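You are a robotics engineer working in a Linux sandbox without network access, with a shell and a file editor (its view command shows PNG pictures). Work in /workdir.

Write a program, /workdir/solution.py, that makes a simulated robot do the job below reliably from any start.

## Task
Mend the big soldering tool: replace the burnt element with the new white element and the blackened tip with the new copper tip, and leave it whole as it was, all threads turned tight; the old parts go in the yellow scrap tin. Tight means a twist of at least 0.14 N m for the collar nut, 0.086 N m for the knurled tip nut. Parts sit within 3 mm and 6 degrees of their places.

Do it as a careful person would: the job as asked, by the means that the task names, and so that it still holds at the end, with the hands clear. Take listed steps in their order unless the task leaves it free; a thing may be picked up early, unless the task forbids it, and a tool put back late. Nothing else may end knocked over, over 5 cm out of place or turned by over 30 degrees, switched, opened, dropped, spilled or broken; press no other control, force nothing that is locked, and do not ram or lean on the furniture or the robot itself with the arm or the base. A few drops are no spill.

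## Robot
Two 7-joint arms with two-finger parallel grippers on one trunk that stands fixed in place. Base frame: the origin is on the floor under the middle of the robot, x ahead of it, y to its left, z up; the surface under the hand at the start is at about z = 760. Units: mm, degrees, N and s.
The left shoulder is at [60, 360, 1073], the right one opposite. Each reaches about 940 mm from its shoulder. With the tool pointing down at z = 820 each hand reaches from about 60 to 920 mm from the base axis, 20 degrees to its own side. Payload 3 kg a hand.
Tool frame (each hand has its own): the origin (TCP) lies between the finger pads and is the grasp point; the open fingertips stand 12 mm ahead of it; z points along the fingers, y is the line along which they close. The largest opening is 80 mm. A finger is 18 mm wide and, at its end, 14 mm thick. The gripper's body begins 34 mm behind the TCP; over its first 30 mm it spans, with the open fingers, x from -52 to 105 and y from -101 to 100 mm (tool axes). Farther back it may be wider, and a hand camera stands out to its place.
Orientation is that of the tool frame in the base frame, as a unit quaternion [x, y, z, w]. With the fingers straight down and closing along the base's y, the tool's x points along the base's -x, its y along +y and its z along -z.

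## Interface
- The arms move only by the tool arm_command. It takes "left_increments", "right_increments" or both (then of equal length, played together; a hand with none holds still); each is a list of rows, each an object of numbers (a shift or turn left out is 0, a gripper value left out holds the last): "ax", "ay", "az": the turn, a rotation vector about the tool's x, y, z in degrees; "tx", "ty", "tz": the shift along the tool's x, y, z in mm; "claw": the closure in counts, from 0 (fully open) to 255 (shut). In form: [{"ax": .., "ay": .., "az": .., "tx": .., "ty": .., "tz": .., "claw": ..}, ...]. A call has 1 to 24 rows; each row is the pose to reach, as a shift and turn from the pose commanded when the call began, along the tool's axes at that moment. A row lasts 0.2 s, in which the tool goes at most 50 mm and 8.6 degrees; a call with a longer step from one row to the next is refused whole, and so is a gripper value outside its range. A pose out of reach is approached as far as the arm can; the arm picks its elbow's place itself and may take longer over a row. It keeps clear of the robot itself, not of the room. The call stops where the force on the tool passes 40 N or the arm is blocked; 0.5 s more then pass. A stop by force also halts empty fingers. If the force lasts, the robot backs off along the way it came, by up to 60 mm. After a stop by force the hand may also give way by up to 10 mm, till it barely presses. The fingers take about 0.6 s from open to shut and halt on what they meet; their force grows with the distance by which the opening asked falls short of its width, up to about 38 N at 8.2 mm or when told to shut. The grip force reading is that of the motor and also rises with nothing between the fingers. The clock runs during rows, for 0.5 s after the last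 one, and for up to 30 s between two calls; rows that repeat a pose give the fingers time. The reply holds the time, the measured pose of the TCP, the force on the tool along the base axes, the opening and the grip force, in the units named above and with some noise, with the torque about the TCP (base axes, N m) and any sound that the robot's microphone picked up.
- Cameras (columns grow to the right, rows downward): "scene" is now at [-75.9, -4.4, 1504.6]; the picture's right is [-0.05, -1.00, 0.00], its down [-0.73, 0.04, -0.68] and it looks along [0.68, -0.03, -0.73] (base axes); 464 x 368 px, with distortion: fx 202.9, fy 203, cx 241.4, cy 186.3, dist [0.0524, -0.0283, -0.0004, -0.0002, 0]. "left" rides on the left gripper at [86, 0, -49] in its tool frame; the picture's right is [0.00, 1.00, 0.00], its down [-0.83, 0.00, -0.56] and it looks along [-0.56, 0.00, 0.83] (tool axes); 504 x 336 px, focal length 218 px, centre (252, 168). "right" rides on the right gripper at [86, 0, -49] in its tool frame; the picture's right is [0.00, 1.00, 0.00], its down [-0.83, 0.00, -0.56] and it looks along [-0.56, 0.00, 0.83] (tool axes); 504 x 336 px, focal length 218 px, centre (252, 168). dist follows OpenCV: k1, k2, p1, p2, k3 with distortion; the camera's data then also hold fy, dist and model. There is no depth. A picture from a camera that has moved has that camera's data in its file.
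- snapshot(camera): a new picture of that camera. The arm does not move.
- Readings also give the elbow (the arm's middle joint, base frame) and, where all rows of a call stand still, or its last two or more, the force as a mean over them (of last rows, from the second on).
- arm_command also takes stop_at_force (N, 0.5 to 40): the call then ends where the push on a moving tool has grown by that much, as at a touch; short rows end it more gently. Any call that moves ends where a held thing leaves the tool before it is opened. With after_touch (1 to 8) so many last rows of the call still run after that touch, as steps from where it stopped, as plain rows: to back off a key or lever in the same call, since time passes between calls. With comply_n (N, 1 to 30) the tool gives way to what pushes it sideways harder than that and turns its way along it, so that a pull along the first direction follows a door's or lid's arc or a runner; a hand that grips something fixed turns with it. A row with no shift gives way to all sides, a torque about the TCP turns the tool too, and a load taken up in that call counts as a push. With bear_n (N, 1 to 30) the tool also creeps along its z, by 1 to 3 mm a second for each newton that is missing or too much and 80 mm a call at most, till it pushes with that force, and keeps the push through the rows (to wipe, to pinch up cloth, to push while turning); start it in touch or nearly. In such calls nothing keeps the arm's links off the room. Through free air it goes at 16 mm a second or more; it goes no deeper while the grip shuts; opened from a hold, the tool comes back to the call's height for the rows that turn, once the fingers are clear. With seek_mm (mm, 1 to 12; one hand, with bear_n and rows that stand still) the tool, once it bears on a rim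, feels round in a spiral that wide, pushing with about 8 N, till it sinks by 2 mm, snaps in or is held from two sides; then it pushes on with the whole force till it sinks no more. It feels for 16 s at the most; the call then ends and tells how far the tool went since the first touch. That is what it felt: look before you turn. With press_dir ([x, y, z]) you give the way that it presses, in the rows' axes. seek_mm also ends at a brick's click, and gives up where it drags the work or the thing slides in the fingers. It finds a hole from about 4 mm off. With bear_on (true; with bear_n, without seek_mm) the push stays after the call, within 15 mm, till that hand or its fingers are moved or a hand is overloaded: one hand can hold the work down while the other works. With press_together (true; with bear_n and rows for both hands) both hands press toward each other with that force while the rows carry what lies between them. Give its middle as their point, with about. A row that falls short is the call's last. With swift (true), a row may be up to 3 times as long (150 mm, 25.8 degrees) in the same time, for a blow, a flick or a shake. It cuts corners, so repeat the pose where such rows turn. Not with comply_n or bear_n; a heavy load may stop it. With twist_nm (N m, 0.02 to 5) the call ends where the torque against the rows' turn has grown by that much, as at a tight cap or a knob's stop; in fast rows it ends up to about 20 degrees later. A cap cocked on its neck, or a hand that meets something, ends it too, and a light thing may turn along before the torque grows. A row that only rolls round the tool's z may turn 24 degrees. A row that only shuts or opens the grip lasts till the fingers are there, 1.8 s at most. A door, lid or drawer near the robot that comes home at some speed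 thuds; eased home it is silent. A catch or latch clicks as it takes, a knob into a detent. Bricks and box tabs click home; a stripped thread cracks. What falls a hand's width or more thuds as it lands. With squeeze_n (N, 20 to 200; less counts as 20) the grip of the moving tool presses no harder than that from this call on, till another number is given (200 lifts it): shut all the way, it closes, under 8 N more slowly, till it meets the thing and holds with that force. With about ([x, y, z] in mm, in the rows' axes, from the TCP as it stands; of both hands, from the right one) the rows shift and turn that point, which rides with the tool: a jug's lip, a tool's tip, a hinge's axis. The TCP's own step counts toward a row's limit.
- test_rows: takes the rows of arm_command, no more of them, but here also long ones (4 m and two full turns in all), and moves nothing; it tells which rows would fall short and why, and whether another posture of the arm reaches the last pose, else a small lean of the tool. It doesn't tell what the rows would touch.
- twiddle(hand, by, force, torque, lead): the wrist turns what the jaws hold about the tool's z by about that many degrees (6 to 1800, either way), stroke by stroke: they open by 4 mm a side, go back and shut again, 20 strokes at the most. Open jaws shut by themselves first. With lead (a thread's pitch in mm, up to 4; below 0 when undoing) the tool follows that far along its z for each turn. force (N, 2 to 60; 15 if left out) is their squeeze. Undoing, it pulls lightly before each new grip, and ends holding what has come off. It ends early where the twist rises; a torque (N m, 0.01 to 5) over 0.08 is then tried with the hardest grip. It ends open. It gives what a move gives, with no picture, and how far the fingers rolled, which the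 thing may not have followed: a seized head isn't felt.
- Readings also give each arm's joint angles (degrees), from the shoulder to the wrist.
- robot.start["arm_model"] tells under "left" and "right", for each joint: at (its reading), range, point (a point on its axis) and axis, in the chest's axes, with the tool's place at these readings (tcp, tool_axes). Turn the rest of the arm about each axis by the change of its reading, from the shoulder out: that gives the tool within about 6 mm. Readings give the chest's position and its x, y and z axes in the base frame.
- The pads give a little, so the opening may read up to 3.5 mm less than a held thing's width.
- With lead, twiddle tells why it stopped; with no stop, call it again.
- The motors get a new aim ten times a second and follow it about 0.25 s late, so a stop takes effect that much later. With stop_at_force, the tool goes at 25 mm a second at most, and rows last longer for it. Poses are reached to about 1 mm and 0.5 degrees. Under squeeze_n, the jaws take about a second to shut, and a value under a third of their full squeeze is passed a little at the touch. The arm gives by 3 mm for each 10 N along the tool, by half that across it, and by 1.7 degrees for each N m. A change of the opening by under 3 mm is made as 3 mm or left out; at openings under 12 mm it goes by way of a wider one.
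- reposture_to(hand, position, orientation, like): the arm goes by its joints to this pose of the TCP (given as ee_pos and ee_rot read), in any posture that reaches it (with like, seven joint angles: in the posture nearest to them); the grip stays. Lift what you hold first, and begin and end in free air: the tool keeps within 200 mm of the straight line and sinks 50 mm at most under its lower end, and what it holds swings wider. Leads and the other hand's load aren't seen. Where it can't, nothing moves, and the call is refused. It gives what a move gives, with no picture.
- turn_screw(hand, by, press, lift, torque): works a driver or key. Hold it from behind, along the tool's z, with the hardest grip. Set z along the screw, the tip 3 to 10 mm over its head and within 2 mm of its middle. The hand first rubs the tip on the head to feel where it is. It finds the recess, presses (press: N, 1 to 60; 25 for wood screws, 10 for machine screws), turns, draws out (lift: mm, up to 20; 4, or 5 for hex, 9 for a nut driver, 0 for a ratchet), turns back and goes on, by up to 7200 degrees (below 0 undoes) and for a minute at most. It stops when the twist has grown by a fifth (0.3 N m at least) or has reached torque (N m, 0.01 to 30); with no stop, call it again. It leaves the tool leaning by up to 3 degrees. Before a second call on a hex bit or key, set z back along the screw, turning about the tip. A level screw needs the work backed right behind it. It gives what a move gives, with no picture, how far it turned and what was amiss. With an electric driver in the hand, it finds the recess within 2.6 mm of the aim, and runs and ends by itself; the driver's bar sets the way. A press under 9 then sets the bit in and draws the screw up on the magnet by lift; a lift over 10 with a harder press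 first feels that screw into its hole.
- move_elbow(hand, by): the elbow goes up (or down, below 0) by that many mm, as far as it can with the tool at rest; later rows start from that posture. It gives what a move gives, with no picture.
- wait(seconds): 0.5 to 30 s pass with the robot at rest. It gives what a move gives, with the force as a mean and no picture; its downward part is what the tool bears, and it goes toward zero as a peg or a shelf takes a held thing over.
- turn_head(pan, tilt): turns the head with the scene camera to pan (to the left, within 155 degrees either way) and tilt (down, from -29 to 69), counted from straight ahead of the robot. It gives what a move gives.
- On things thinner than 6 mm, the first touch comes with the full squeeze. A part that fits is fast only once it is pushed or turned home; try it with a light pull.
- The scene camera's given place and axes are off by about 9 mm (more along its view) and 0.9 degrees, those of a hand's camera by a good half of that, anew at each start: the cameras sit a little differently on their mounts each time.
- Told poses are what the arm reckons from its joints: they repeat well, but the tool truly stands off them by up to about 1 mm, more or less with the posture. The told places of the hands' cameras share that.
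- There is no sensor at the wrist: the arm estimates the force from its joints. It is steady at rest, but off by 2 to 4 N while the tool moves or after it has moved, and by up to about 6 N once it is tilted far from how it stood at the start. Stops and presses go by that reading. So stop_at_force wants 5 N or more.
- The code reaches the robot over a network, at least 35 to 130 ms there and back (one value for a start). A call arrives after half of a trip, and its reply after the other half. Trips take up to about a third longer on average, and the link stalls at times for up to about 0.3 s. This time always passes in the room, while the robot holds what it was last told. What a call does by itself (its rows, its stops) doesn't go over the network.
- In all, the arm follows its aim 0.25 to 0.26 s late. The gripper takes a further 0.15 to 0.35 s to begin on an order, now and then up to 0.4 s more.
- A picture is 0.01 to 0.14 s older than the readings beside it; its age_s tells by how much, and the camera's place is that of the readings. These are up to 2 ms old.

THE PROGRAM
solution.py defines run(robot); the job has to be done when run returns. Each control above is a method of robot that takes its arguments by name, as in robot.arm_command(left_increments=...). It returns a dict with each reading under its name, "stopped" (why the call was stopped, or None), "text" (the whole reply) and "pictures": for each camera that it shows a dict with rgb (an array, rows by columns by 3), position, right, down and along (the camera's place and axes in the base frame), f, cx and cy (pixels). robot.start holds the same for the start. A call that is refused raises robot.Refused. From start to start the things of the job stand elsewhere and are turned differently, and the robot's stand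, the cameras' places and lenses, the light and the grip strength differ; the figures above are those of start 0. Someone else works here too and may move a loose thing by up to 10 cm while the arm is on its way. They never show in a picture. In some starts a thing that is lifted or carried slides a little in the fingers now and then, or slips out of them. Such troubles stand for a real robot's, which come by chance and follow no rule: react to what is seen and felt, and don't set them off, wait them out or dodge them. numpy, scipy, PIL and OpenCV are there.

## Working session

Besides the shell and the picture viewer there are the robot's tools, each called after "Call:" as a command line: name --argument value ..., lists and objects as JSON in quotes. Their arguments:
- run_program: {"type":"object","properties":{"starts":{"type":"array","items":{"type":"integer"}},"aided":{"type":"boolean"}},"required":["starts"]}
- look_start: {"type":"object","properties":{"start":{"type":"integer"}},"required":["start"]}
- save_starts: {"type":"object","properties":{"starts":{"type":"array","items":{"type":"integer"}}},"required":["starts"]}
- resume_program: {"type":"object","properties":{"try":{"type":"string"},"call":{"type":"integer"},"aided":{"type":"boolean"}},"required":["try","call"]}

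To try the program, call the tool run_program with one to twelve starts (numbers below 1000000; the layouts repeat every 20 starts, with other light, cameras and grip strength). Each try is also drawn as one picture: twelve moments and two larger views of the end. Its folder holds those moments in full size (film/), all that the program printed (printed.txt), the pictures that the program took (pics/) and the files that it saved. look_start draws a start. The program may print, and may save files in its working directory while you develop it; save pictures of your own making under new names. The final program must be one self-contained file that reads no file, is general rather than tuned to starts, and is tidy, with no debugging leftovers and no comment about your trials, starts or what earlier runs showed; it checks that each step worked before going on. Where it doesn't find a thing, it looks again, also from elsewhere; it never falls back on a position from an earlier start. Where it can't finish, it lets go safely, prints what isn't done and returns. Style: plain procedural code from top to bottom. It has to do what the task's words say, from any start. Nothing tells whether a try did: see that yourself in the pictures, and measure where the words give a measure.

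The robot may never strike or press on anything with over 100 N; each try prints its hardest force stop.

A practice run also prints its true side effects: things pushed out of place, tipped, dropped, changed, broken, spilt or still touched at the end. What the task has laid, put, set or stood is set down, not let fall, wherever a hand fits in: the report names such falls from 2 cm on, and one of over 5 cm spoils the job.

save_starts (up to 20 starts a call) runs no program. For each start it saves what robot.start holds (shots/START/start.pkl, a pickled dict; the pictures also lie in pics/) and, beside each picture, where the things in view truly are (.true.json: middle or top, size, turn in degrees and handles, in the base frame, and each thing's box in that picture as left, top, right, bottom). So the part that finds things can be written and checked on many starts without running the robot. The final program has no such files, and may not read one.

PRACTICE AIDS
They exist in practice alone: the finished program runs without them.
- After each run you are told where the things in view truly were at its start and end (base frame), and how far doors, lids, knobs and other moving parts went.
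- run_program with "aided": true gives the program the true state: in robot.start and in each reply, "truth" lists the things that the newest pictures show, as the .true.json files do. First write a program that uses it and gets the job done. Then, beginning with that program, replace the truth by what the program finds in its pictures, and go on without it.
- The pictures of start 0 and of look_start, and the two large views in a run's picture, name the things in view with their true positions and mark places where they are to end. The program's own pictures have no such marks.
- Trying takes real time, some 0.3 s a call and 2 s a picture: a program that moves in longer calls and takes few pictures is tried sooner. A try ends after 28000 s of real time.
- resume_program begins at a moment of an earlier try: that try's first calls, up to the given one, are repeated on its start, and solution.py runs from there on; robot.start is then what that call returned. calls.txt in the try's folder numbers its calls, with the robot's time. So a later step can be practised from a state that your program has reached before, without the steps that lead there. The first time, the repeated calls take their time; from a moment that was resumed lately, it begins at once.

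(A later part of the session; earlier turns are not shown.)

```bash
cd /workdir; python3 -c "
import json,pickle
for s in range(20):
    t=json.load(open(f'shots/{s}/pics/000_scene.true.json'))['things']
    d=pickle.load(open(f'shots/{s}/start.pkl','rb'))
    print('==',s,d['left_ee_pos'],d['right_ee_pos'],d['head pan, tilt'],d['chest position'])
    for x in t:
        print('   ',x['name'],x.get('centre',x.get('top')),x.get('size'),x.get('yaw'),x.get('foot_top_z'))
"
python3 -c "
import pickle,numpy as np,cv2
for k in range(0,20,10):
  rows=[]
  for s in range(k,k+10,2):
    r=[]
    for q in (s,s+1):
      d=pickle.load(open(f'shots/{q}/start.pkl','rb'))
      im=d['pictures']['scene']['rgb'][:,:,::-1].copy()
      im=cv2.resize(im,(464,368)); cv2.putText(im,str(q),(5,20),0,0.7,(0,0,255),2)
      r.append(im)
    rows.append(np.vstack(r))
  cv2.imwrite(f'pics/scenes{k}.png',np.hstack(rows))
"
```

```text
== 0 [664.9, 173.9, 1144.7] [538.0, -431.3, 1171.7] [-2.9, 47.2] [-0.0, -0.0, 1073.1]
    steel barrel [566.0, -141.0, 907.0] [30.0, 28.0, 62.0] -135.0 [876.0, 938.0]
    vented heat shield [566.0, -141.0, 894.0] [30.0, 30.0, 32.0] -135.0 [878.0, 910.0]
    copper tip [686.0, -64.0, 790.0] [14.0, 14.0, 58.0] 45.0 [761.0, 819.0]
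    tip sleeve [566.0, -141.0, 949.0] [14.0, 14.0, 18.0] -135.0 [940.0, 958.0]
    white element [658.0, -92.0, 793.0] [14.0, 14.0, 66.0] 45.0 [760.0, 826.0]
    collar nut [566.0, -141.0, 867.0] [40.0, 40.0, 32.0] -135.0 [851.0, 883.0]
    knurled tip nut [566.0, -141.0, 936.0] [21.0, 20.0, 17.0] -135.0 [928.0, 945.0]
    blackened tip [566.0, -141.0, 951.0] [14.0, 14.0, 58.0] -135.0 [922.0, 980.0]
    scrap [534.0, -53.0, 764.0] [114.0, 69.0] 58.0 None
    dispenser cold tap lever [902.0, -89.0, 1021.0] None None None
    dispenser hot tap lever [980.0, -11.0, 1021.0] None None None
    soldering tool leaflet [691.0, -305.0, 888.0] [400.0, 188.0, 257.0] -135.0 [760.0, 1017.0]
== 1 [509.0, 213.9, 1222.3] [507.3, -296.1, 1219.6] [-5.0, 49.2] [-0.0, 0.3, 1072.8]
    steel barrel [495.0, -71.0, 907.0] [30.0, 28.0, 62.0] -135.0 [876.0, 938.0]
    vented heat shield [495.0, -71.0, 894.0] [30.0, 30.0, 32.0] -135.0 [878.0, 910.0]
    copper tip [615.0, 7.0, 790.0] [14.0, 14.0, 58.0] 45.0 [761.0, 819.0]
    tip sleeve [495.0, -71.0, 949.0] [14.0, 14.0, 18.0] -135.0 [940.0, 958.0]
    white element [587.0, -21.0, 793.0] [14.0, 14.0, 66.0] 45.0 [760.0, 826.0]
    collar nut [495.0, -71.0, 867.0] [40.0, 40.0, 32.0] -135.0 [851.0, 883.0]
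    knurled tip nut [495.0, -71.0, 936.0] [21.0, 20.0, 17.0] -135.0 [928.0, 945.0]
    blackened tip [495.0, -71.0, 951.0] [14.0, 14.0, 58.0] -135.0 [922.0, 980.0]
    scrap [547.0, 71.0, 764.0] [114.0, 69.0] -7.0 None
    soldering tool leaflet [620.0, -234.0, 888.0] [400.0, 188.0, 257.0] -135.0 [760.0, 1017.0]
    dispenser cold tap lever [832.0, -18.0, 1021.0] None None None
    black plant pot [905.0, -413.0, 1055.0] [177.0, 177.0, 135.0] 50.0 [988.0, 1123.0]
== 2 [486.3, 259.5, 1168.2] [593.8, -282.7, 1132.7] [-7.3, 60.1] [0.1, 0.1, 1072.9]
    steel barrel [450.0, -50.0, 907.0] [30.0, 28.0, 62.0] -90.0 [876.0, 938.0]
    vented heat shield [450.0, -50.0, 894.0] [30.0, 30.0, 32.0] -90.0 [878.0, 910.0]
    copper tip [480.0, 90.0, 790.0] [14.0, 14.0, 58.0] 90.0 [761.0, 819.0]
    white element [480.0, 50.0, 793.0] [14.0, 14.0, 66.0] 90.0 [760.0, 826.0]
    collar nut [450.0, -50.0, 867.0] [40.0, 40.0, 32.0] -90.0 [851.0, 883.0]
    knurled tip nut [450.0, -50.0, 936.0] [21.0, 20.0, 17.0] -90.0 [928.0, 945.0]
    scrap [409.0, 143.0, 764.0] [114.0, 69.0] -96.0 None
    dispenser cold tap lever [651.0, 225.0, 1021.0] None None None
    dispenser hot tap lever [651.0, 335.0, 1021.0] None None None
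    white water dispenser [768.0, 280.0, 1056.0] [304.0, 304.0, 592.0] 90.0 [760.0, 1352.0]
    soldering tool leaflet [654.0, -77.0, 888.0] [400.0, 188.0, 257.0] -90.0 [760.0, 1017.0]
    yellow scrap tin [409.0, 143.0, 771.0] [120.0, 75.0, 22.0] -96.0 [760.0, 782.0]
== 3 [618.8, 149.6, 1148.7] [454.7, -328.4, 1156.8] [0.5, 43.8] [0.1, 0.0, 1072.9]
    steel barrel [636.0, -141.0, 907.0] [30.0, 28.0, 62.0] -135.0 [876.0, 938.0]
    vented heat shield [636.0, -141.0, 894.0] [30.0, 30.0, 32.0] -135.0 [878.0, 910.0]
    copper tip [757.0, -64.0, 790.0] [14.0, 14.0, 58.0] 45.0 [761.0, 819.0]
    tip sleeve [636.0, -141.0, 949.0] [14.0, 14.0, 18.0] -135.0 [940.0, 958.0]
    white element [728.0, -92.0, 793.0] [14.0, 14.0, 66.0] 45.0 [760.0, 826.0]
    collar nut [636.0, -141.0, 867.0] [40.0, 40.0, 32.0] -135.0 [851.0, 883.0]
    knurled tip nut [636.0, -141.0, 936.0] [21.0, 20.0, 17.0] -135.0 [928.0, 945.0]
    blackened tip [636.0, -141.0, 951.0] [14.0, 14.0, 58.0] -135.0 [922.0, 980.0]
    scrap [701.0, 20.0, 764.0] [114.0, 69.0] -135.0 None
    yellow scrap tin [701.0, 20.0, 771.0] [120.0, 75.0, 22.0] -135.0 [760.0, 782.0]
    soldering tool leaflet [761.0, -305.0, 888.0] [400.0, 188.0, 257.0] -135.0 [760.0, 1017.0]
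    dispenser cold tap lever [973.0, -89.0, 1021.0] None None None
== 4 [668.8, 178.2, 1164.8] [454.9, -301.7, 1180.2] [-6.6, 45.3] [0.1, -0.0, 1072.8]
    steel barrel [601.0, -106.0, 907.0] [30.0, 28.0, 62.0] -135.0 [876.0, 938.0]
    vented heat shield [601.0, -106.0, 894.0] [30.0, 30.0, 32.0] -135.0 [878.0, 910.0]
    copper tip [721.0, -28.0, 790.0] [14.0, 14.0, 58.0] 45.0 [761.0, 819.0]
    tip sleeve [601.0, -106.0, 949.0] [14.0, 14.0, 18.0] -135.0 [940.0, 958.0]
    white element [693.0, -57.0, 793.0] [14.0, 14.0, 66.0] 45.0 [760.0, 826.0]
    collar nut [601.0, -106.0, 867.0] [40.0, 40.0, 32.0] -135.0 [851.0, 883.0]
    knurled tip nut [601.0, -106.0, 936.0] [21.0, 20.0, 17.0] -135.0 [928.0, 945.0]
    blackened tip [601.0, -106.0, 951.0] [14.0, 14.0, 58.0] -135.0 [922.0, 980.0]
    scrap [660.0, 35.0, 764.0] [114.0, 69.0] 151.0 None
    dispenser cold tap lever [938.0, -54.0, 1021.0] None None None
    dispenser hot tap lever [1015.0, 24.0, 1021.0] None None None
    yellow scrap tin [660.0, 35.0, 771.0] [120.0, 75.0, 22.0] 151.0 [760.0, 782.0]
    soldering tool leaflet [726.0, -269.0, 888.0] [400.0, 188.0, 257.0] -135.0 [760.0, 1017.0]
== 5 [537.4, 244.8, 1163.0] [634.8, -232.5, 1139.0] [0.5, 42.1] [0.1, 0.0, 1073.1]
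    steel barrel [530.0, -35.0, 907.0] [30.0, 28.0, 62.0] -135.0 [876.0, 938.0]
    vented heat shield [530.0, -35.0, 894.0] [30.0, 30.0, 32.0] -135.0 [878.0, 910.0]
    copper tip [651.0, 42.0, 790.0] [14.0, 14.0, 58.0] 45.0 [761.0, 819.0]
    tip sleeve [530.0, -35.0, 949.0] [14.0, 14.0, 18.0] -135.0 [940.0, 958.0]
    white element [622.0, 14.0, 793.0] [14.0, 14.0, 66.0] 45.0 [760.0, 826.0]
    collar nut [530.0, -35.0, 867.0] [40.0, 40.0, 32.0] -135.0 [851.0, 883.0]
    knurled tip nut [530.0, -35.0, 936.0] [21.0, 20.0, 17.0] -135.0 [928.0, 945.0]
    blackened tip [530.0, -35.0, 951.0] [14.0, 14.0, 58.0] -135.0 [922.0, 980.0]
    scrap [523.0, 73.0, 764.0] [114.0, 69.0] -174.0 None
    soldering tool leaflet [655.0, -199.0, 888.0] [400.0, 188.0, 257.0] -135.0 [760.0, 1017.0]
    dispenser cold tap lever [867.0, 17.0, 1021.0] None None None
    black plant pot [940.0, -378.0, 1015.0] [177.0, 177.0, 135.0] 80.0 [948.0, 1083.0]
    black plant pot [940.0, -378.0, 1006.0] [177.0, 177.0, 135.0] 50.0 [938.0, 1073.0]
    black plant pot [940.0, -378.0, 996.0] [177.0, 177.0, 135.0] 110.0 [928.0, 1063.0]
    black plant pot [940.0, -378.0, 986.0] [177.0, 177.0, 135.0] 80.0 [918.0, 1053.0]
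    black plant pot [940.0, -378.0, 976.0] [177.0, 177.0, 135.0] 50.0 [908.0, 1043.0]
== 6 [593.7, 247.8, 1178.9] [512.2, -325.1, 1121.9] [19.0, 40.9] [0.1, 0.1, 1072.8]
    steel barrel [495.0, -71.0, 907.0] [30.0, 28.0, 62.0] -135.0 [876.0, 938.0]
    vented heat shield [495.0, -71.0, 894.0] [30.0, 30.0, 32.0] -135.0 [878.0, 910.0]
    copper tip [615.0, 7.0, 790.0] [14.0, 14.0, 58.0] 45.0 [761.0, 819.0]
    white element [587.0, -21.0, 793.0] [14.0, 14.0, 66.0] 45.0 [760.0, 826.0]
    collar nut [495.0, -71.0, 867.0] [40.0, 40.0, 32.0] -135.0 [851.0, 883.0]
    knurled tip nut [495.0, -71.0, 936.0] [21.0, 20.0, 17.0] -135.0 [928.0, 945.0]
    scrap [523.0, 60.0, 764.0] [114.0, 69.0] -14.0 None
    soldering tool leaflet [612.0, -230.0, 888.0] [400.0, 188.0, 257.0] -136.0 [760.0, 1017.0]
    dispenser cold tap lever [832.0, -18.0, 1021.0] None None None
    dispenser hot tap lever [909.0, 59.0, 1021.0] None None None
    black plant pot [905.0, -413.0, 1055.0] [177.0, 177.0, 135.0] 50.0 [988.0, 1123.0]
    black plant pot [905.0, -413.0, 1045.0] [177.0, 177.0, 135.0] 80.0 [978.0, 1113.0]
    black plant pot [905.0, -413.0, 1035.0] [177.0, 177.0, 135.0] 50.0 [968.0, 1103.0]
    black plant pot [905.0, -413.0, 1025.0] [177.0, 177.0, 135.0] 110.0 [958.0, 1093.0]
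    black plant pot [905.0, -413.0, 1015.0] [177.0, 177.0, 135.0] 80.0 [948.0, 1083.0]
    black plant pot [905.0, -413.0, 1006.0] [177.0, 177.0, 135.0] 50.0 [938.0, 1073.0]
== 7 [655.9, 178.1, 1139.3] [451.0, -306.4, 1118.9] [-1.9, 44.2] [0.2, -0.0, 1072.9]
    steel barrel [566.0, -142.0, 907.0] [30.0, 28.0, 62.0] -135.0 [876.0, 938.0]
    vented heat shield [566.0, -142.0, 894.0] [30.0, 30.0, 32.0] -135.0 [878.0, 910.0]
    copper tip [686.0, -64.0, 790.0] [14.0, 14.0, 58.0] 45.0 [761.0, 819.0]
    tip sleeve [566.0, -142.0, 949.0] [14.0, 14.0, 18.0] -135.0 [940.0, 958.0]
    white element [658.0, -92.0, 793.0] [14.0, 14.0, 66.0] 45.0 [760.0, 826.0]
    collar nut [566.0, -142.0, 867.0] [40.0, 40.0, 32.0] -135.0 [851.0, 883.0]
    knurled tip nut [566.0, -142.0, 936.0] [21.0, 20.0, 17.0] -135.0 [928.0, 945.0]
    blackened tip [566.0, -142.0, 951.0] [14.0, 14.0, 58.0] -135.0 [922.0, 980.0]
    scrap [631.0, 20.0, 764.0] [114.0, 69.0] -135.0 None
    soldering tool leaflet [691.0, -305.0, 888.0] [400.0, 188.0, 257.0] -135.0 [760.0, 1017.0]
    dispenser cold tap lever [902.0, -89.0, 1021.0] None None None
    dispenser hot tap lever [980.0, -12.0, 1021.0] None None None
    yellow scrap tin [631.0, 20.0, 771.0] [120.0, 75.0, 22.0] -135.0 [760.0, 782.0]
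== 8 [469.3, 124.3, 1201.2] [535.7, -370.8, 1192.4] [2.0, 51.6] [-0.1, 0.0, 1073.0]
    steel barrel [450.0, -150.0, 907.0] [30.0, 28.0, 62.0] -90.0 [876.0, 938.0]
    vented heat shield [450.0, -150.0, 894.0] [30.0, 30.0, 32.0] -90.0 [878.0, 910.0]
    copper tip [480.0, -10.0, 790.0] [14.0, 14.0, 58.0] 90.0 [761.0, 819.0]
    tip sleeve [450.0, -150.0, 949.0] [14.0, 14.0, 18.0] -90.0 [940.0, 958.0]
    white element [480.0, -50.0, 793.0] [14.0, 14.0, 66.0] 90.0 [760.0, 826.0]
    collar nut [450.0, -150.0, 867.0] [40.0, 40.0, 32.0] -90.0 [851.0, 883.0]
    knurled tip nut [450.0, -150.0, 936.0] [21.0, 20.0, 17.0] -90.0 [928.0, 945.0]
    blackened tip [450.0, -150.0, 951.0] [14.0, 14.0, 58.0] -90.0 [922.0, 980.0]
    scrap [421.0, 60.0, 764.0] [114.0, 69.0] 89.0 None
    dispenser cold tap lever [651.0, 125.0, 1021.0] None None None
    dispenser hot tap lever [651.0, 235.0, 1021.0] None None None
    white water dispenser [768.0, 180.0, 1056.0] [304.0, 304.0, 592.0] 90.0 [760.0, 1352.0]
    soldering tool leaflet [654.0, -177.0, 888.0] [400.0, 188.0, 257.0] -90.0 [760.0, 1017.0]
    yellow scrap tin [421.0, 60.0, 771.0] [120.0, 75.0, 22.0] 89.0 [760.0, 782.0]
== 9 [576.7, 193.9, 1113.8] [542.2, -258.3, 1174.2] [5.0, 47.9] [0.1, -0.1, 1073.0]
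    steel barrel [495.0, -71.0, 907.0] [30.0, 28.0, 62.0] -135.0 [876.0, 938.0]
    vented heat shield [495.0, -71.0, 894.0] [30.0, 30.0, 32.0] -135.0 [878.0, 910.0]
    copper tip [615.0, 7.0, 790.0] [14.0, 14.0, 58.0] 45.0 [761.0, 819.0]
    tip sleeve [495.0, -71.0, 949.0] [14.0, 14.0, 18.0] -135.0 [940.0, 958.0]
    white element [587.0, -21.0, 793.0] [14.0, 14.0, 66.0] 45.0 [760.0, 826.0]
    collar nut [495.0, -71.0, 867.0] [40.0, 40.0, 32.0] -135.0 [851.0, 883.0]
    knurled tip nut [495.0, -71.0, 936.0] [21.0, 20.0, 17.0] -135.0 [928.0, 945.0]
    blackened tip [495.0, -71.0, 951.0] [14.0, 14.0, 58.0] -135.0 [922.0, 980.0]
    scrap [560.0, 90.0, 764.0] [114.0, 69.0] -135.0 None
    dispenser cold tap lever [832.0, -19.0, 1021.0] None None None
    soldering tool leaflet [620.0, -234.0, 888.0] [400.0, 188.0, 257.0] -135.0 [760.0, 1017.0]
    yellow scrap tin [560.0, 90.0, 771.0] [120.0, 75.0, 22.0] -135.0 [760.0, 782.0]
    dispenser hot tap lever [909.0, 59.0, 1021.0] None None None
    black plant pot [905.0, -413.0, 1045.0] [177.0, 177.0, 135.0] 80.0 [978.0, 1113.0]
    black plant pot [905.0, -413.0, 1035.0] [177.0, 177.0, 135.0] 50.0 [968.0, 1103.0]
    black plant pot [905.0, -413.0, 1025.0] [177.0, 177.0, 135.0] 110.0 [958.0, 1093.0]
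== 10 [497.3, 152.3, 1146.0] [564.8, -196.4, 1213.7] [0.3, 47.0] [0.1, -0.0, 1073.0]
    steel barrel [530.0, -35.0, 907.0] [30.0, 28.0, 62.0] -135.0 [876.0, 938.0]
    vented heat shield [530.0, -35.0, 894.0] [30.0, 30.0, 32.0] -135.0 [878.0, 910.0]
    copper tip [651.0, 42.0, 790.0] [14.0, 14.0, 58.0] 45.0 [761.0, 819.0]
    tip sleeve [530.0, -35.0, 949.0] [14.0, 14.0, 18.0] -135.0 [940.0, 958.0]
    white element [622.0, 14.0, 793.0] [14.0, 14.0, 66.0] 45.0 [760.0, 826.0]
    collar nut [530.0, -35.0, 867.0] [40.0, 40.0, 32.0] -135.0 [851.0, 883.0]
    knurled tip nut [530.0, -35.0, 936.0] [21.0, 20.0, 17.0] -135.0 [928.0, 945.0]
    blackened tip [530.0, -35.0, 951.0] [14.0, 14.0, 58.0] -135.0 [922.0, 980.0]
    scrap [565.0, 93.0, 764.0] [114.0, 69.0] 176.0 None
    soldering tool leaflet [655.0, -199.0, 888.0] [400.0, 188.0, 257.0] -135.0 [760.0, 1017.0]
    yellow scrap tin [565.0, 93.0, 771.0] [120.0, 75.0, 22.0] 176.0 [760.0, 782.0]
    dispenser cold tap lever [867.0, 17.0, 1021.0] None None None
    black plant pot [940.0, -378.0, 1055.0] [177.0, 177.0, 135.0] 50.0 [988.0, 1123.0]
== 11 [334.6, 28.3, 1164.7] [509.8, -431.8, 1140.8] [-5.1, 46.9] [0.2, 0.0, 1073.0]
    steel barrel [530.0, -177.0, 907.0] [30.0, 28.0, 62.0] -135.0 [876.0, 938.0]
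    vented heat shield [530.0, -177.0, 894.0] [30.0, 30.0, 32.0] -135.0 [878.0, 910.0]
    copper tip [651.0, -99.0, 790.0] [14.0, 14.0, 58.0] 45.0 [761.0, 819.0]
    tip sleeve [530.0, -177.0, 949.0] [14.0, 14.0, 18.0] -135.0 [940.0, 958.0]
    white element [622.0, -127.0, 793.0] [14.0, 14.0, 66.0] 45.0 [760.0, 826.0]
    collar nut [530.0, -177.0, 867.0] [40.0, 40.0, 32.0] -135.0 [851.0, 883.0]
    knurled tip nut [530.0, -177.0, 936.0] [21.0, 20.0, 17.0] -135.0 [928.0, 945.0]
    blackened tip [530.0, -177.0, 951.0] [14.0, 14.0, 58.0] -135.0 [922.0, 980.0]
    scrap [572.0, -37.0, 764.0] [114.0, 69.0] -33.0 None
    soldering tool leaflet [655.0, -340.0, 888.0] [400.0, 188.0, 257.0] -135.0 [760.0, 1017.0]
    black plant pot [940.0, -519.0, 1055.0] [177.0, 177.0, 135.0] 50.0 [988.0, 1123.0]
== 12 [536.2, 200.9, 1190.2] [540.2, -221.6, 1131.5] [2.0, 58.8] [-0.1, 0.0, 1073.2]
    steel barrel [450.0, -50.0, 907.0] [30.0, 28.0, 62.0] -90.0 [876.0, 938.0]
    vented heat shield [450.0, -50.0, 894.0] [30.0, 30.0, 32.0] -90.0 [878.0, 910.0]
    copper tip [480.0, 90.0, 790.0] [14.0, 14.0, 58.0] 90.0 [761.0, 819.0]
    tip sleeve [450.0, -50.0, 949.0] [14.0, 14.0, 18.0] -90.0 [940.0, 958.0]
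    white element [480.0, 50.0, 793.0] [14.0, 14.0, 66.0] 90.0 [760.0, 826.0]
    collar nut [450.0, -50.0, 867.0] [40.0, 40.0, 32.0] -90.0 [851.0, 883.0]
    knurled tip nut [450.0, -50.0, 936.0] [21.0, 20.0, 17.0] -90.0 [928.0, 945.0]
    blackened tip [450.0, -50.0, 951.0] [14.0, 14.0, 58.0] -90.0 [922.0, 980.0]
    scrap [395.0, 65.0, 764.0] [114.0, 69.0] 102.0 None
    dispenser cold tap lever [651.0, 225.0, 1021.0] None None None
    dispenser hot tap lever [651.0, 335.0, 1021.0] None None None
    white water dispenser [768.0, 280.0, 1056.0] [304.0, 304.0, 592.0] 90.0 [760.0, 1352.0]
    soldering tool leaflet [654.0, -77.0, 888.0] [400.0, 188.0, 257.0] -90.0 [760.0, 1017.0]
== 13 [590.6, 171.7, 1208.9] [635.9, -276.7, 1168.3] [5.9, 45.2] [0.1, -0.1, 1073.0]
    steel barrel [566.0, -71.0, 907.0] [30.0, 28.0, 62.0] -135.0 [876.0, 938.0]
    vented heat shield [566.0, -71.0, 894.0] [30.0, 30.0, 32.0] -135.0 [878.0, 910.0]
    copper tip [686.0, 7.0, 790.0] [14.0, 14.0, 58.0] 45.0 [761.0, 819.0]
    tip sleeve [566.0, -71.0, 949.0] [14.0, 14.0, 18.0] -135.0 [940.0, 958.0]
    white element [658.0, -21.0, 793.0] [14.0, 14.0, 66.0] 45.0 [760.0, 826.0]
    collar nut [566.0, -71.0, 867.0] [40.0, 40.0, 32.0] -135.0 [851.0, 883.0]
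    knurled tip nut [566.0, -71.0, 936.0] [21.0, 20.0, 17.0] -135.0 [928.0, 945.0]
    blackened tip [566.0, -71.0, 951.0] [14.0, 14.0, 58.0] -135.0 [922.0, 980.0]
    scrap [631.0, 91.0, 764.0] [114.0, 69.0] -135.0 None
    soldering tool leaflet [691.0, -234.0, 888.0] [400.0, 188.0, 257.0] -135.0 [760.0, 1017.0]
    black plant pot [976.0, -413.0, 1035.0] [177.0, 177.0, 135.0] 50.0 [968.0, 1103.0]
    black plant pot [976.0, -413.0, 1025.0] [177.0, 177.0, 135.0] 110.0 [958.0, 1093.0]
    dispenser cold tap lever [902.0, -18.0, 1021.0] None None None
    black plant pot [976.0, -413.0, 1015.0] [177.0, 177.0, 135.0] 80.0 [948.0, 1083.0]
    black plant pot [976.0, -413.0, 1006.0] [177.0, 177.0, 135.0] 50.0 [938.0, 1073.0]
    black plant pot [976.0, -413.0, 996.0] [177.0, 177.0, 135.0] 110.0 [928.0, 1063.0]
== 14 [567.2, 248.1, 1196.8] [510.0, -305.1, 1183.7] [3.3, 44.8] [-0.0, -0.0, 1073.0]
    steel barrel [566.0, -71.0, 907.0] [30.0, 28.0, 62.0] -135.0 [876.0, 938.0]
    vented heat shield [566.0, -71.0, 894.0] [30.0, 30.0, 32.0] -135.0 [878.0, 910.0]
    copper tip [686.0, 7.0, 790.0] [14.0, 14.0, 58.0] 45.0 [761.0, 819.0]
    tip sleeve [566.0, -71.0, 949.0] [14.0, 14.0, 18.0] -135.0 [940.0, 958.0]
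    white element [658.0, -21.0, 793.0] [14.0, 14.0, 66.0] 45.0 [760.0, 826.0]
    collar nut [566.0, -71.0, 867.0] [40.0, 40.0, 32.0] -135.0 [851.0, 883.0]
    knurled tip nut [566.0, -71.0, 936.0] [21.0, 20.0, 17.0] -135.0 [928.0, 945.0]
    blackened tip [566.0, -71.0, 951.0] [14.0, 14.0, 58.0] -135.0 [922.0, 980.0]
    scrap [631.0, 91.0, 764.0] [114.0, 69.0] -135.0 None
    soldering tool leaflet [691.0, -234.0, 888.0] [400.0, 188.0, 257.0] -135.0 [760.0, 1017.0]
== 15 [550.3, 149.2, 1116.9] [475.1, -225.6, 1133.0] [-1.1, 44.6] [0.1, 0.0, 1073.1]
    steel barrel [566.0, -71.0, 907.0] [30.0, 28.0, 62.0] -135.0 [876.0, 938.0]
    vented heat shield [566.0, -71.0, 894.0] [30.0, 30.0, 32.0] -135.0 [878.0, 910.0]
    copper tip [686.0, 7.0, 790.0] [14.0, 14.0, 58.0] 45.0 [761.0, 819.0]
    tip sleeve [566.0, -71.0, 949.0] [14.0, 14.0, 18.0] -135.0 [940.0, 958.0]
    white element [658.0, -21.0, 793.0] [14.0, 14.0, 66.0] 45.0 [760.0, 826.0]
    collar nut [566.0, -71.0, 867.0] [40.0, 40.0, 32.0] -135.0 [851.0, 883.0]
    knurled tip nut [566.0, -71.0, 936.0] [21.0, 20.0, 17.0] -135.0 [928.0, 945.0]
    blackened tip [566.0, -71.0, 951.0] [14.0, 14.0, 58.0] -135.0 [922.0, 980.0]
    scrap [631.0, 91.0, 764.0] [114.0, 69.0] -135.0 None
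    soldering tool leaflet [691.0, -234.0, 888.0] [400.0, 188.0, 257.0] -135.0 [760.0, 1017.0]
    yellow scrap tin [631.0, 91.0, 771.0] [120.0, 75.0, 22.0] -135.0 [760.0, 782.0]
    dispenser cold tap lever [902.0, -18.0, 1021.0] None None None
== 16 [544.9, 169.2, 1188.9] [468.6, -251.0, 1187.8] [4.2, 45.1] [-0.0, 0.2, 1073.1]
    steel barrel [566.0, -71.0, 907.0] [30.0, 28.0, 62.0] -135.0 [876.0, 938.0]
    vented heat shield [566.0, -71.0, 894.0] [30.0, 30.0, 32.0] -135.0 [878.0, 910.0]
    copper tip [686.0, 7.0, 790.0] [14.0, 14.0, 58.0] 45.0 [761.0, 819.0]
    tip sleeve [566.0, -71.0, 949.0] [14.0, 14.0, 18.0] -135.0 [940.0, 958.0]
    white element [658.0, -21.0, 793.0] [14.0, 14.0, 66.0] 45.0 [760.0, 826.0]
    collar nut [566.0, -71.0, 867.0] [40.0, 40.0, 32.0] -135.0 [851.0, 883.0]
    knurled tip nut [566.0, -71.0, 936.0] [21.0, 20.0, 17.0] -135.0 [928.0, 945.0]
    blackened tip [566.0, -71.0, 951.0] [14.0, 14.0, 58.0] -135.0 [922.0, 980.0]
    scrap [631.0, 90.0, 764.0] [114.0, 69.0] -135.0 None
    soldering tool leaflet [691.0, -234.0, 888.0] [400.0, 188.0, 257.0] -135.0 [760.0, 1017.0]
    dispenser cold tap lever [902.0, -19.0, 1021.0] None None None
    yellow scrap tin [631.0, 90.0, 771.0] [120.0, 75.0, 22.0] -135.0 [760.0, 782.0]
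== 17 [576.0, 204.6, 1218.4] [539.6, -204.8, 1175.5] [0.2, 44.3] [0.2, 0.1, 1073.0]
    steel barrel [566.0, -71.0, 907.0] [30.0, 28.0, 62.0] -135.0 [876.0, 938.0]
    vented heat shield [566.0, -71.0, 894.0] [30.0, 30.0, 32.0] -135.0 [878.0, 910.0]
    copper tip [686.0, 7.0, 790.0] [14.0, 14.0, 58.0] 45.0 [761.0, 819.0]
    tip sleeve [566.0, -71.0, 949.0] [14.0, 14.0, 18.0] -135.0 [940.0, 958.0]
    white element [658.0, -21.0, 793.0] [14.0, 14.0, 66.0] 45.0 [760.0, 826.0]
    collar nut [566.0, -71.0, 867.0] [40.0, 40.0, 32.0] -135.0 [851.0, 883.0]
    knurled tip nut [566.0, -71.0, 936.0] [21.0, 20.0, 17.0] -135.0 [928.0, 945.0]
    blackened tip [566.0, -71.0, 951.0] [14.0, 14.0, 58.0] -135.0 [922.0, 980.0]
    scrap [631.0, 90.0, 764.0] [114.0, 69.0] -135.0 None
    soldering tool leaflet [691.0, -234.0, 888.0] [400.0, 188.0, 257.0] -135.0 [760.0, 1017.0]
    dispenser cold tap lever [902.0, -19.0, 1021.0] None None None
== 18 [522.4, 192.3, 1204.3] [569.7, -241.9, 1208.8] [-3.7, 44.9] [-0.2, 0.0, 1073.0]
    steel barrel [566.0, -71.0, 907.0] [30.0, 28.0, 62.0] -135.0 [876.0, 938.0]
    vented heat shield [566.0, -71.0, 894.0] [30.0, 30.0, 32.0] -135.0 [878.0, 910.0]
    copper tip [686.0, 7.0, 790.0] [14.0, 14.0, 58.0] 45.0 [761.0, 819.0]
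    tip sleeve [566.0, -71.0, 949.0] [14.0, 14.0, 18.0] -135.0 [940.0, 958.0]
    white element [658.0, -21.0, 793.0] [14.0, 14.0, 66.0] 45.0 [760.0, 826.0]
    collar nut [566.0, -71.0, 867.0] [40.0, 40.0, 32.0] -135.0 [851.0, 883.0]
    knurled tip nut [566.0, -71.0, 936.0] [21.0, 20.0, 17.0] -135.0 [928.0, 945.0]
    blackened tip [566.0, -71.0, 951.0] [14.0, 14.0, 58.0] -135.0 [922.0, 980.0]
    scrap [631.0, 91.0, 764.0] [114.0, 69.0] -135.0 None
    soldering tool leaflet [691.0, -234.0, 888.0] [400.0, 188.0, 257.0] -135.0 [760.0, 1017.0]
    dispenser cold tap lever [902.0, -18.0, 1021.0] None None None
== 19 [561.4, 196.7, 1196.4] [581.6, -315.7, 1170.8] [-12.4, 38.3] [-0.1, 0.0, 1073.1]
    steel barrel [566.0, -71.0, 907.0] [30.0, 28.0, 62.0] -135.0 [876.0, 938.0]
    vented heat shield [566.0, -71.0, 894.0] [30.0, 30.0, 32.0] -135.0 [878.0, 910.0]
    copper tip [686.0, 7.0, 790.0] [14.0, 14.0, 58.0] 45.0 [761.0, 819.0]
    tip sleeve [566.0, -71.0, 949.0] [14.0, 14.0, 18.0] -135.0 [940.0, 958.0]
    white element [658.0, -21.0, 793.0] [14.0, 14.0, 66.0] 45.0 [760.0, 826.0]
    collar nut [566.0, -71.0, 867.0] [40.0, 40.0, 32.0] -135.0 [851.0, 883.0]
    knurled tip nut [566.0, -71.0, 936.0] [21.0, 20.0, 17.0] -135.0 [928.0, 945.0]
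    blackened tip [566.0, -71.0, 951.0] [14.0, 14.0, 58.0] -135.0 [922.0, 980.0]
    scrap [631.0, 91.0, 764.0] [114.0, 69.0] -135.0 None
    soldering tool leaflet [691.0, -234.0, 888.0] [400.0, 188.0, 257.0] -135.0 [760.0, 1017.0]
    black plant pot [976.0, -413.0, 1025.0] [177.0, 177.0, 135.0] 110.0 [958.0, 1093.0]
    black plant pot [976.0, -413.0, 1015.0] [177.0, 177.0, 135.0] 80.0 [948.0, 1083.0]
    dispenser cold tap lever [902.0, -18.0, 1021.0] None None None
    black plant pot [976.0, -413.0, 1006.0] [177.0, 177.0, 135.0] 50.0 [938.0, 1073.0]
    black plant pot [976.0, -413.0, 996.0] [177.0, 177.0, 135.0] 110.0 [928.0, 1063.0]
    yellow scrap tin [631.0, 91.0, 771.0] [120.0, 75.0, 22.0] -135.0 [760.0, 782.0]
```

View /workdir/pics/scenes0.png

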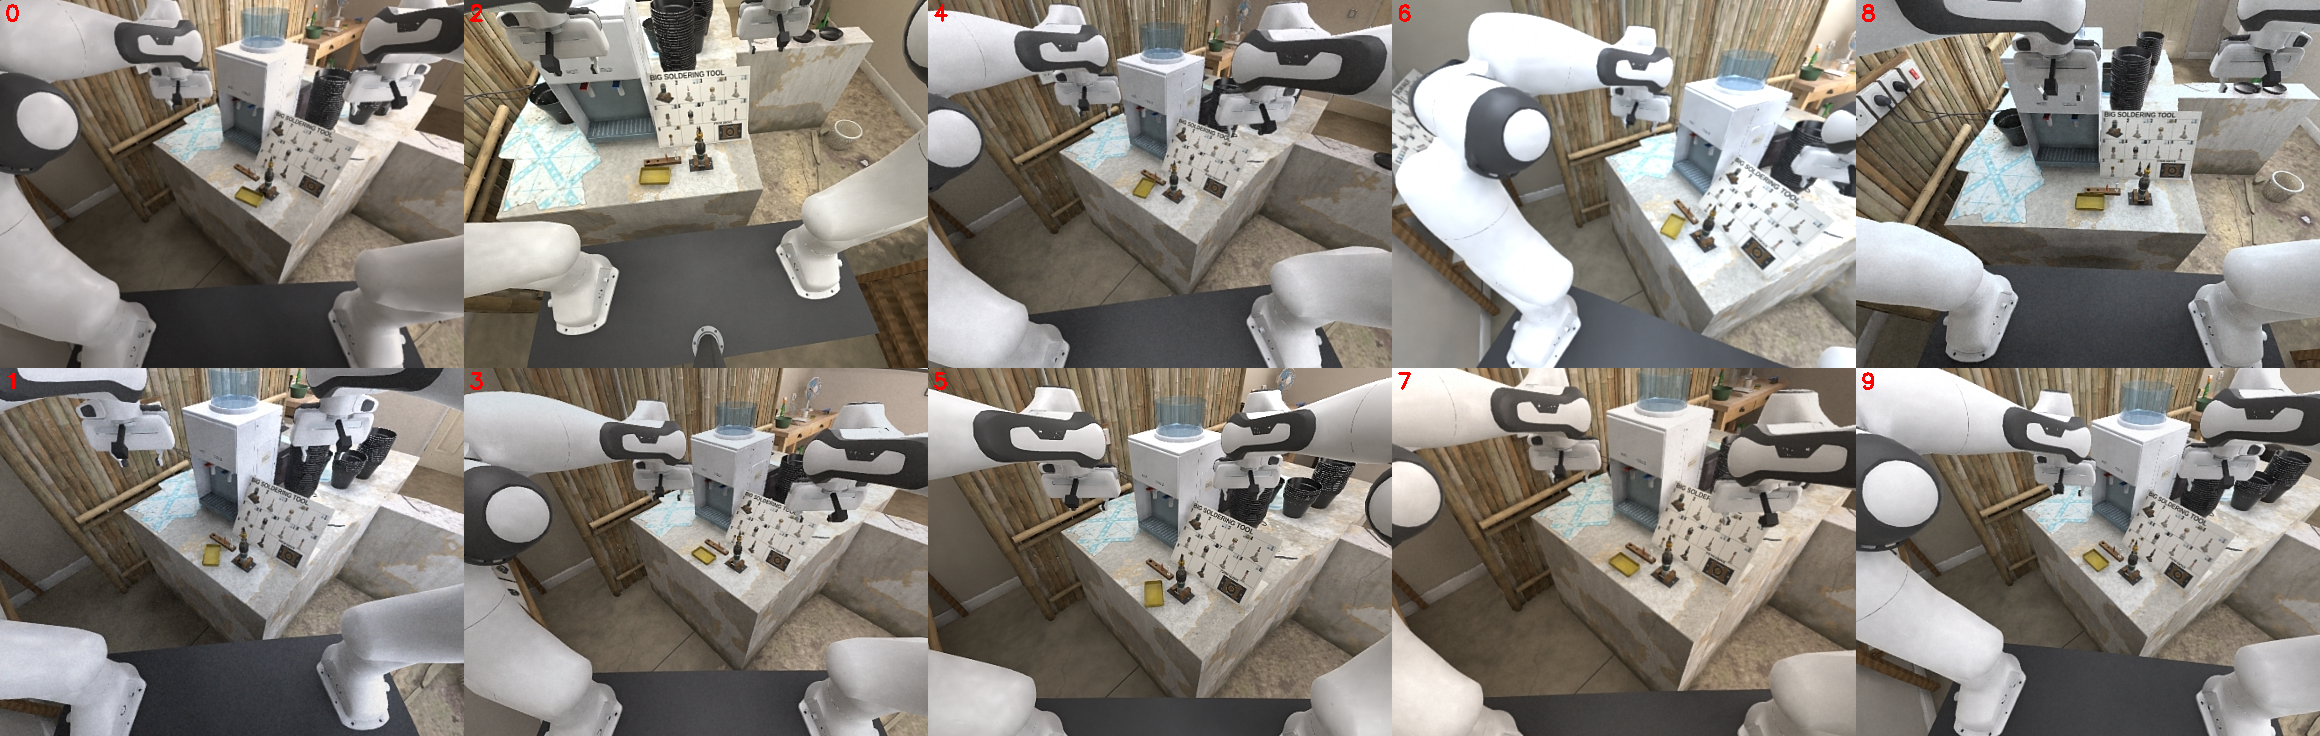

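View /workdir/pics/scenes10.png

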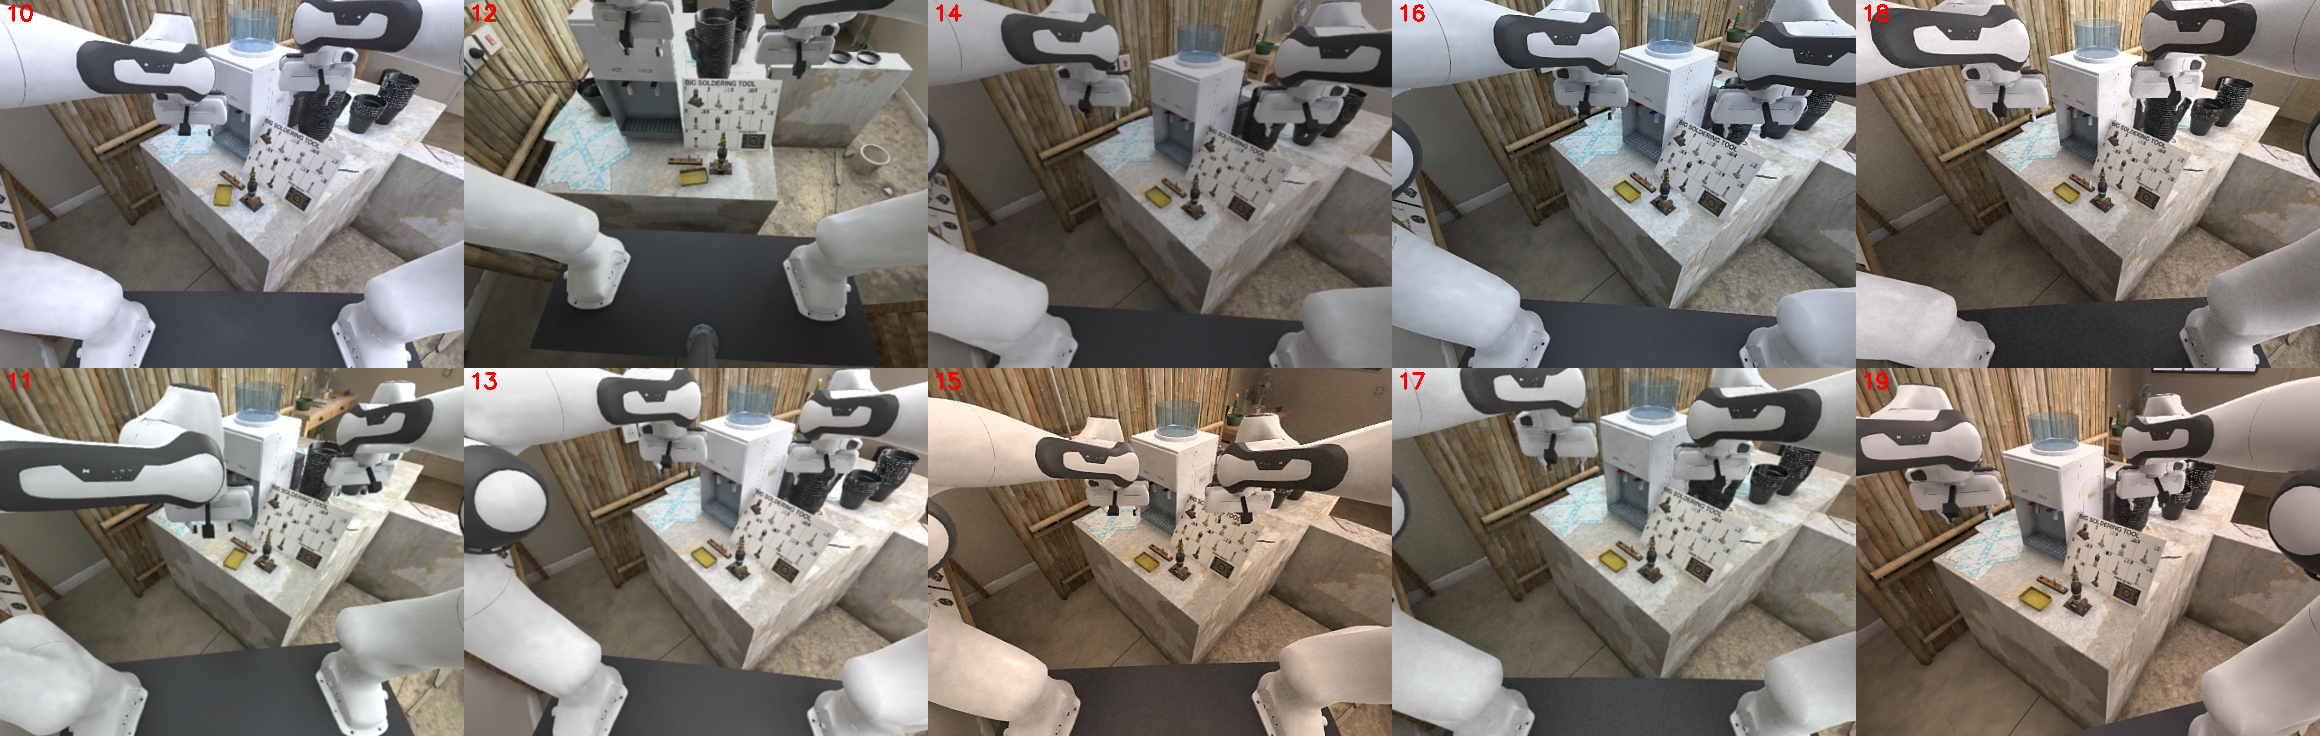

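```bash
mkdir -p /workdir/dev; cd /workdir; cat > dev/lib0.py <<'EOF'
import numpy as np, cv2, math
from scipy.spatial.transform import Rotation as Rot
CAM_POS=np.array([86.,0,-49.])
CAM_R=np.array([[0,1,0],[-.8276,0,-.5613],[-.5613,0,.8276]]).T  # columns right, down, along in tool
S={}
def pose(hand):
    r=S['last']
    return np.array(r[hand+'_ee_pos'],float), Rot.from_quat(r[hand+'_ee_rot']).as_matrix()
def call(name,**k):
    r=getattr(S['robot'],name)(**k)
    if 'left_ee_pos' in r: S['last']=r
    return r
def down(yaw):
    return Rot.from_euler('z',yaw,degrees=True).as_matrix()@np.diag([-1.,1,-1])
def goto(hand,p,R=None,claw=None,step=40,astep=8,**k):
    p0,R0=pose(hand)
    if R is None: R=R0
    p=np.array(p,float)
    rv=Rot.from_matrix(R0.T@R).as_rotvec(degrees=True)
    n=max(1,int(math.ceil(max(np.linalg.norm(p-p0)/step,np.linalg.norm(rv)/astep))))
    if n>24:
        goto(hand,(p+p0)/2,R0@Rot.from_rotvec(rv/2,degrees=True).as_matrix(),claw,step,astep,**k)
        return goto(hand,p,R,claw,step,astep,**k)
    d=R0.T@(p-p0)
    rows=[]
    for i in range(1,n+1):
        f=i/n
        row=dict(tx=d[0]*f,ty=d[1]*f,tz=d[2]*f,ax=rv[0]*f,ay=rv[1]*f,az=rv[2]*f)
        row={a:float(b) for a,b in row.items()}
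        if claw is not None: row['claw']=claw
        rows.append(row)
    r=call('arm_command',**{hand+'_increments':rows},**k)
    q,Q=pose(hand)
    print('goto',hand,np.round(p,1),'->',q,'err',np.round(q-p,1),round(np.degrees(Rot.from_matrix(Q.T@R).magnitude()),2),'stop',r['stopped'],'pics',list(r.get('pictures',{})),'t',r['t'])
    return r
def look_pose(eye,target):
    a=np.array(target,float)-eye; a/=np.linalg.norm(a)
    rt=np.cross([0,0,1],a); rt/=np.linalg.norm(rt)
    dn=np.cross(a,rt)
    R=np.array([rt,dn,a]).T@CAM_R.T
    U,_,V=np.linalg.svd(R); R=U@V
    return np.array(eye)-R@CAM_POS,R
def snap(cam):
    r=call('snapshot',camera=cam)
    return r['pictures'][cam]
EOF
cat dev/lib0.py > solution.py; cat >> solution.py <<'EOF'
def run(robot):
    S['robot']=robot; S['last']=robot.start
    T=np.array([450.,-50,0])
    def at(u,v,z): return T+[u,v,z]
    goto('left',[400,400,1200])
    goto('right',[400,-100,1150],down(0))
    print(S['last']['text'])
    snap('right')
    for eye,tg in [((20,-27,1080),(204,-27,888)),((80,70,1060),(230,70,950)),((80,-27,1060),(230,-27,950)),((80,-130,1060),(230,-130,950)),
                   ((50,-130,960),(160,-130,840)),((40,-130,1100),(160,-130,900)),((40,100,1100),(160,100,900)),((50,100,960),(160,100,840)),((40,100,1100),(160,100,900))]:
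        p,R=look_pose(at(*eye),at(*tg))
        goto('right',p,R); snap('right')
    goto('right',at(0,0,1100),down(0)); snap('right')
    goto('right',at(0,0,1010),down(0)); r=snap('right')
    print(S['last']['text'])
    goto('right',at(0,0,1010),down(45)); r=snap('right')
    goto('right',at(0,120,1010),down(0)); r=snap('right')
    goto('right',at(30,140,900),down(0)); r=snap('right')
    goto('right',at(30,140,1010),down(0)); r=snap('right')
    for eye,tg in [((-170,0,1000),(0,0,900)),((-160,0,920),(0,0,900))]:
        p,R=look_pose(at(*eye),at(*tg))
        goto('right',p+[0,0,100],R)
        goto('right',p,R); snap('right')
EOF
```

```text
(no output)
```

Call:
run_program --starts '[2]' --aided true

```text
start 2: the program ran to its end; ended at 33 s after 39 calls; force stops 0; side effects: none; picture: runs/003_start2/film.png
truly, at the start (base frame, mm): steel barrel middle [450.0, -50.0, 907.0], turned -90.0 degrees; vented heat shield middle [450.0, -50.0, 894.0], turned -90.0 degrees; copper tip middle [480.0, 90.0, 790.0], turned 90.0 degrees; white element middle [480.0, 50.0, 793.0], turned 90.0 degrees; collar nut middle [450.0, -50.0, 867.0], turned -90.0 degrees; knurled tip nut middle [450.0, -50.0, 936.0], turned -90.0 degrees; scrap top [409.0, 143.0, 764.0], turned -96.0 degrees; dispenser cold tap lever middle [651.0, 225.0, 1021.0], turned to -0.0 degrees (shut 0.0, open 25.0); dispenser hot tap lever middle [651.0, 335.0, 1021.0], turned to -0.0 degrees (shut 0.0, open 25.0); white water dispenser middle [768.0, 280.0, 1056.0], turned 90.0 degrees; soldering tool leaflet middle [654.0, -77.0, 888.0], turned -90.0 degrees; yellow scrap tin middle [409.0, 143.0, 771.0], turned -96.0 degrees
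truly, at the end (base frame, mm): steel barrel middle [450.0, -50.0, 907.0], turned -90.0 degrees; vented heat shield middle [450.0, -50.0, 894.0], turned -90.0 degrees; copper tip middle [480.0, 90.0, 790.0], turned 90.0 degrees; tip sleeve middle [450.0, -50.0, 949.0], turned -90.0 degrees; white element middle [480.0, 50.0, 793.0], turned 90.0 degrees; collar nut middle [450.0, -50.0, 867.0], turned -90.0 degrees; knurled tip nut middle [450.0, -50.0, 936.0], turned -90.0 degrees; blackened tip middle [450.0, -50.0, 951.0], turned -90.0 degrees; scrap top [409.0, 143.0, 764.0], turned -96.0 degrees; yellow scrap tin middle [409.0, 143.0, 771.0], turned -96.0 degrees; soldering tool leaflet middle [654.0, -77.0, 888.0], turned -90.0 degrees; dispenser hot tap lever middle [651.0, 335.0, 1021.0], turned to -0.0 degrees (shut 0.0, open 25.0); dispenser cold tap lever middle [651.0, 225.0, 1021.0], turned to -0.0 degrees (shut 0.0, open 25.0); white water dispenser middle [768.0, 280.0, 1056.0], turned 90.0 degrees
truly, parts that move: dispenser cold tap lever turns from 0 (shut) to 25 (open) degrees: -0 at the start, -0 to -0 on the way, -0 at the end; dispenser hot tap lever turns from 0 (shut) to 25 (open) degrees: -0 at the start, -0 to -0 on the way, -0 at the end
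0.  1042.7] -> [ 627.5 -180.5 1043.3] err [ 0.  -0.5  0.6] 0.39 stop None pics [] t 10.5
goto right [ 592.2 -180.   924. ] -> [ 591.6 -179.9  924.6] err [-0.6  0.1  0.6] 0.42 stop None pics [] t 11.9
goto right [ 573.1 -180.  1046.3] -> [ 572.8 -180.  1046.1] err [-0.3  0.  -0.2] 0.49 stop None pics [] t 13.3
goto right [ 573.1   50.  1046.3] -> [ 573.8   50.5 1045.5] err [ 0.7  0.5 -0.8] 0.37 stop None pics [] t 15.1
goto right [592.2  50.  924. ] -> [592.3  50.  923.8] err [ 0.1  0.  -0.2] 0.41 stop None pics [] t 16.6
goto right [ 573.1   50.  1046.3] -> [ 573.    49.5 1047.1] err [-0.1 -0.5  0.8] 0.5 stop None pics [] t 18.0
goto right [ 450.  -50. 1100.] -> [ 449.4  -50.  1098.3] err [-0.6  0.  -1.7] 0.41 stop None pics [] t 19.7
goto right [ 450.  -50. 1010.] -> [ 450.1  -50.8 1011.8] err [ 0.1 -0.8  1.8] 0.38 stop None pics [] t 21.1
t: 21.1
left_ee_pos: [399.7, 400.0, 1199.8]
left_ee_rot: [-0.001, 1.0, 0.0, 0.0]
left_ft_force: [-1.0, 0.1, -1.5]
left_moment: [-0.03, 0.01, 0.1]
left_gripper_width: 80.0
left_finger_force: 0.0
left_joint angles: [-0.6, -39.5, -4.5, 136.0, -2.9, 83.5, -3.6]
left_elbow: [-77.8, 365.1, 1368.9]
right_ee_pos: [450.1, -50.8, 1011.8]
right_ee_rot: [-0.001, 1.0, -0.003, -0.001]
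right_ft_force: [-0.3, -0.4, 1.0]
right_moment: [-0.17, -0.26, 0.14]
right_gripper_width: 80.0
right_finger_force: 0.1
right_joint angles: [16.2, -4.5, 22.1, 132.8, 1.9, 51.7, 36.9]
right_elbow: [100.9, -316.0, 1394.0]
right joints allow a turn about the tool's z of: [80.0, -240.0]
chest position: [0.1, 0.0, 1072.9]
chest axes: [[1.0, 0.0001, 0.0], [-0.0001, 1.0, 0.0001], [0.0, -0.0001, 1.0]]
head pan, tilt: [-7.3, 60.1]
goto right [ 450.  -50. 1010.] -> [ 450.   -49.6 1010. ] err [0.  0.4 0. ] 0.21 stop None pics [] t 22.9
goto right [ 450.   70. 1010.] -> [ 449.9   70.3 1010. ] err [-0.1  0.3  0. ] 0.36 stop None pics [] t 24.8
goto right [480.  90. 900.] -> [480.5  90.8 900.3] err [0.5 0.8 0.3] 0.56 stop None pics [] t 26.1
goto right [ 480.   90. 1010.] -> [ 479.7   88.8 1010.2] err [-0.3 -1.2  0.2] 0.2 stop None pics [] t 27.2
goto right [ 378.7  -50.  1092.6] -> [ 379.7  -50.4 1090.8] err [ 1.  -0.4 -1.8] 0.23 stop None pics [] t 28.9
goto right [378.7 -50.  992.6] -> [378.2 -49.5 993.4] err [-0.5  0.5  0.8] 0.25 stop None pics [] t 30.3
goto right [ 383.6  -50.  1052.3] -> [ 383.9  -49.9 1052.4] err [0.3 0.1 0.1] 0.13 stop None pics [] t 31.5
goto right [383.6 -50.  952.3] -> [383.  -49.8 952.8] err [-0.6  0.2  0.5] 0.32 stop None pics [] t 32.8
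```

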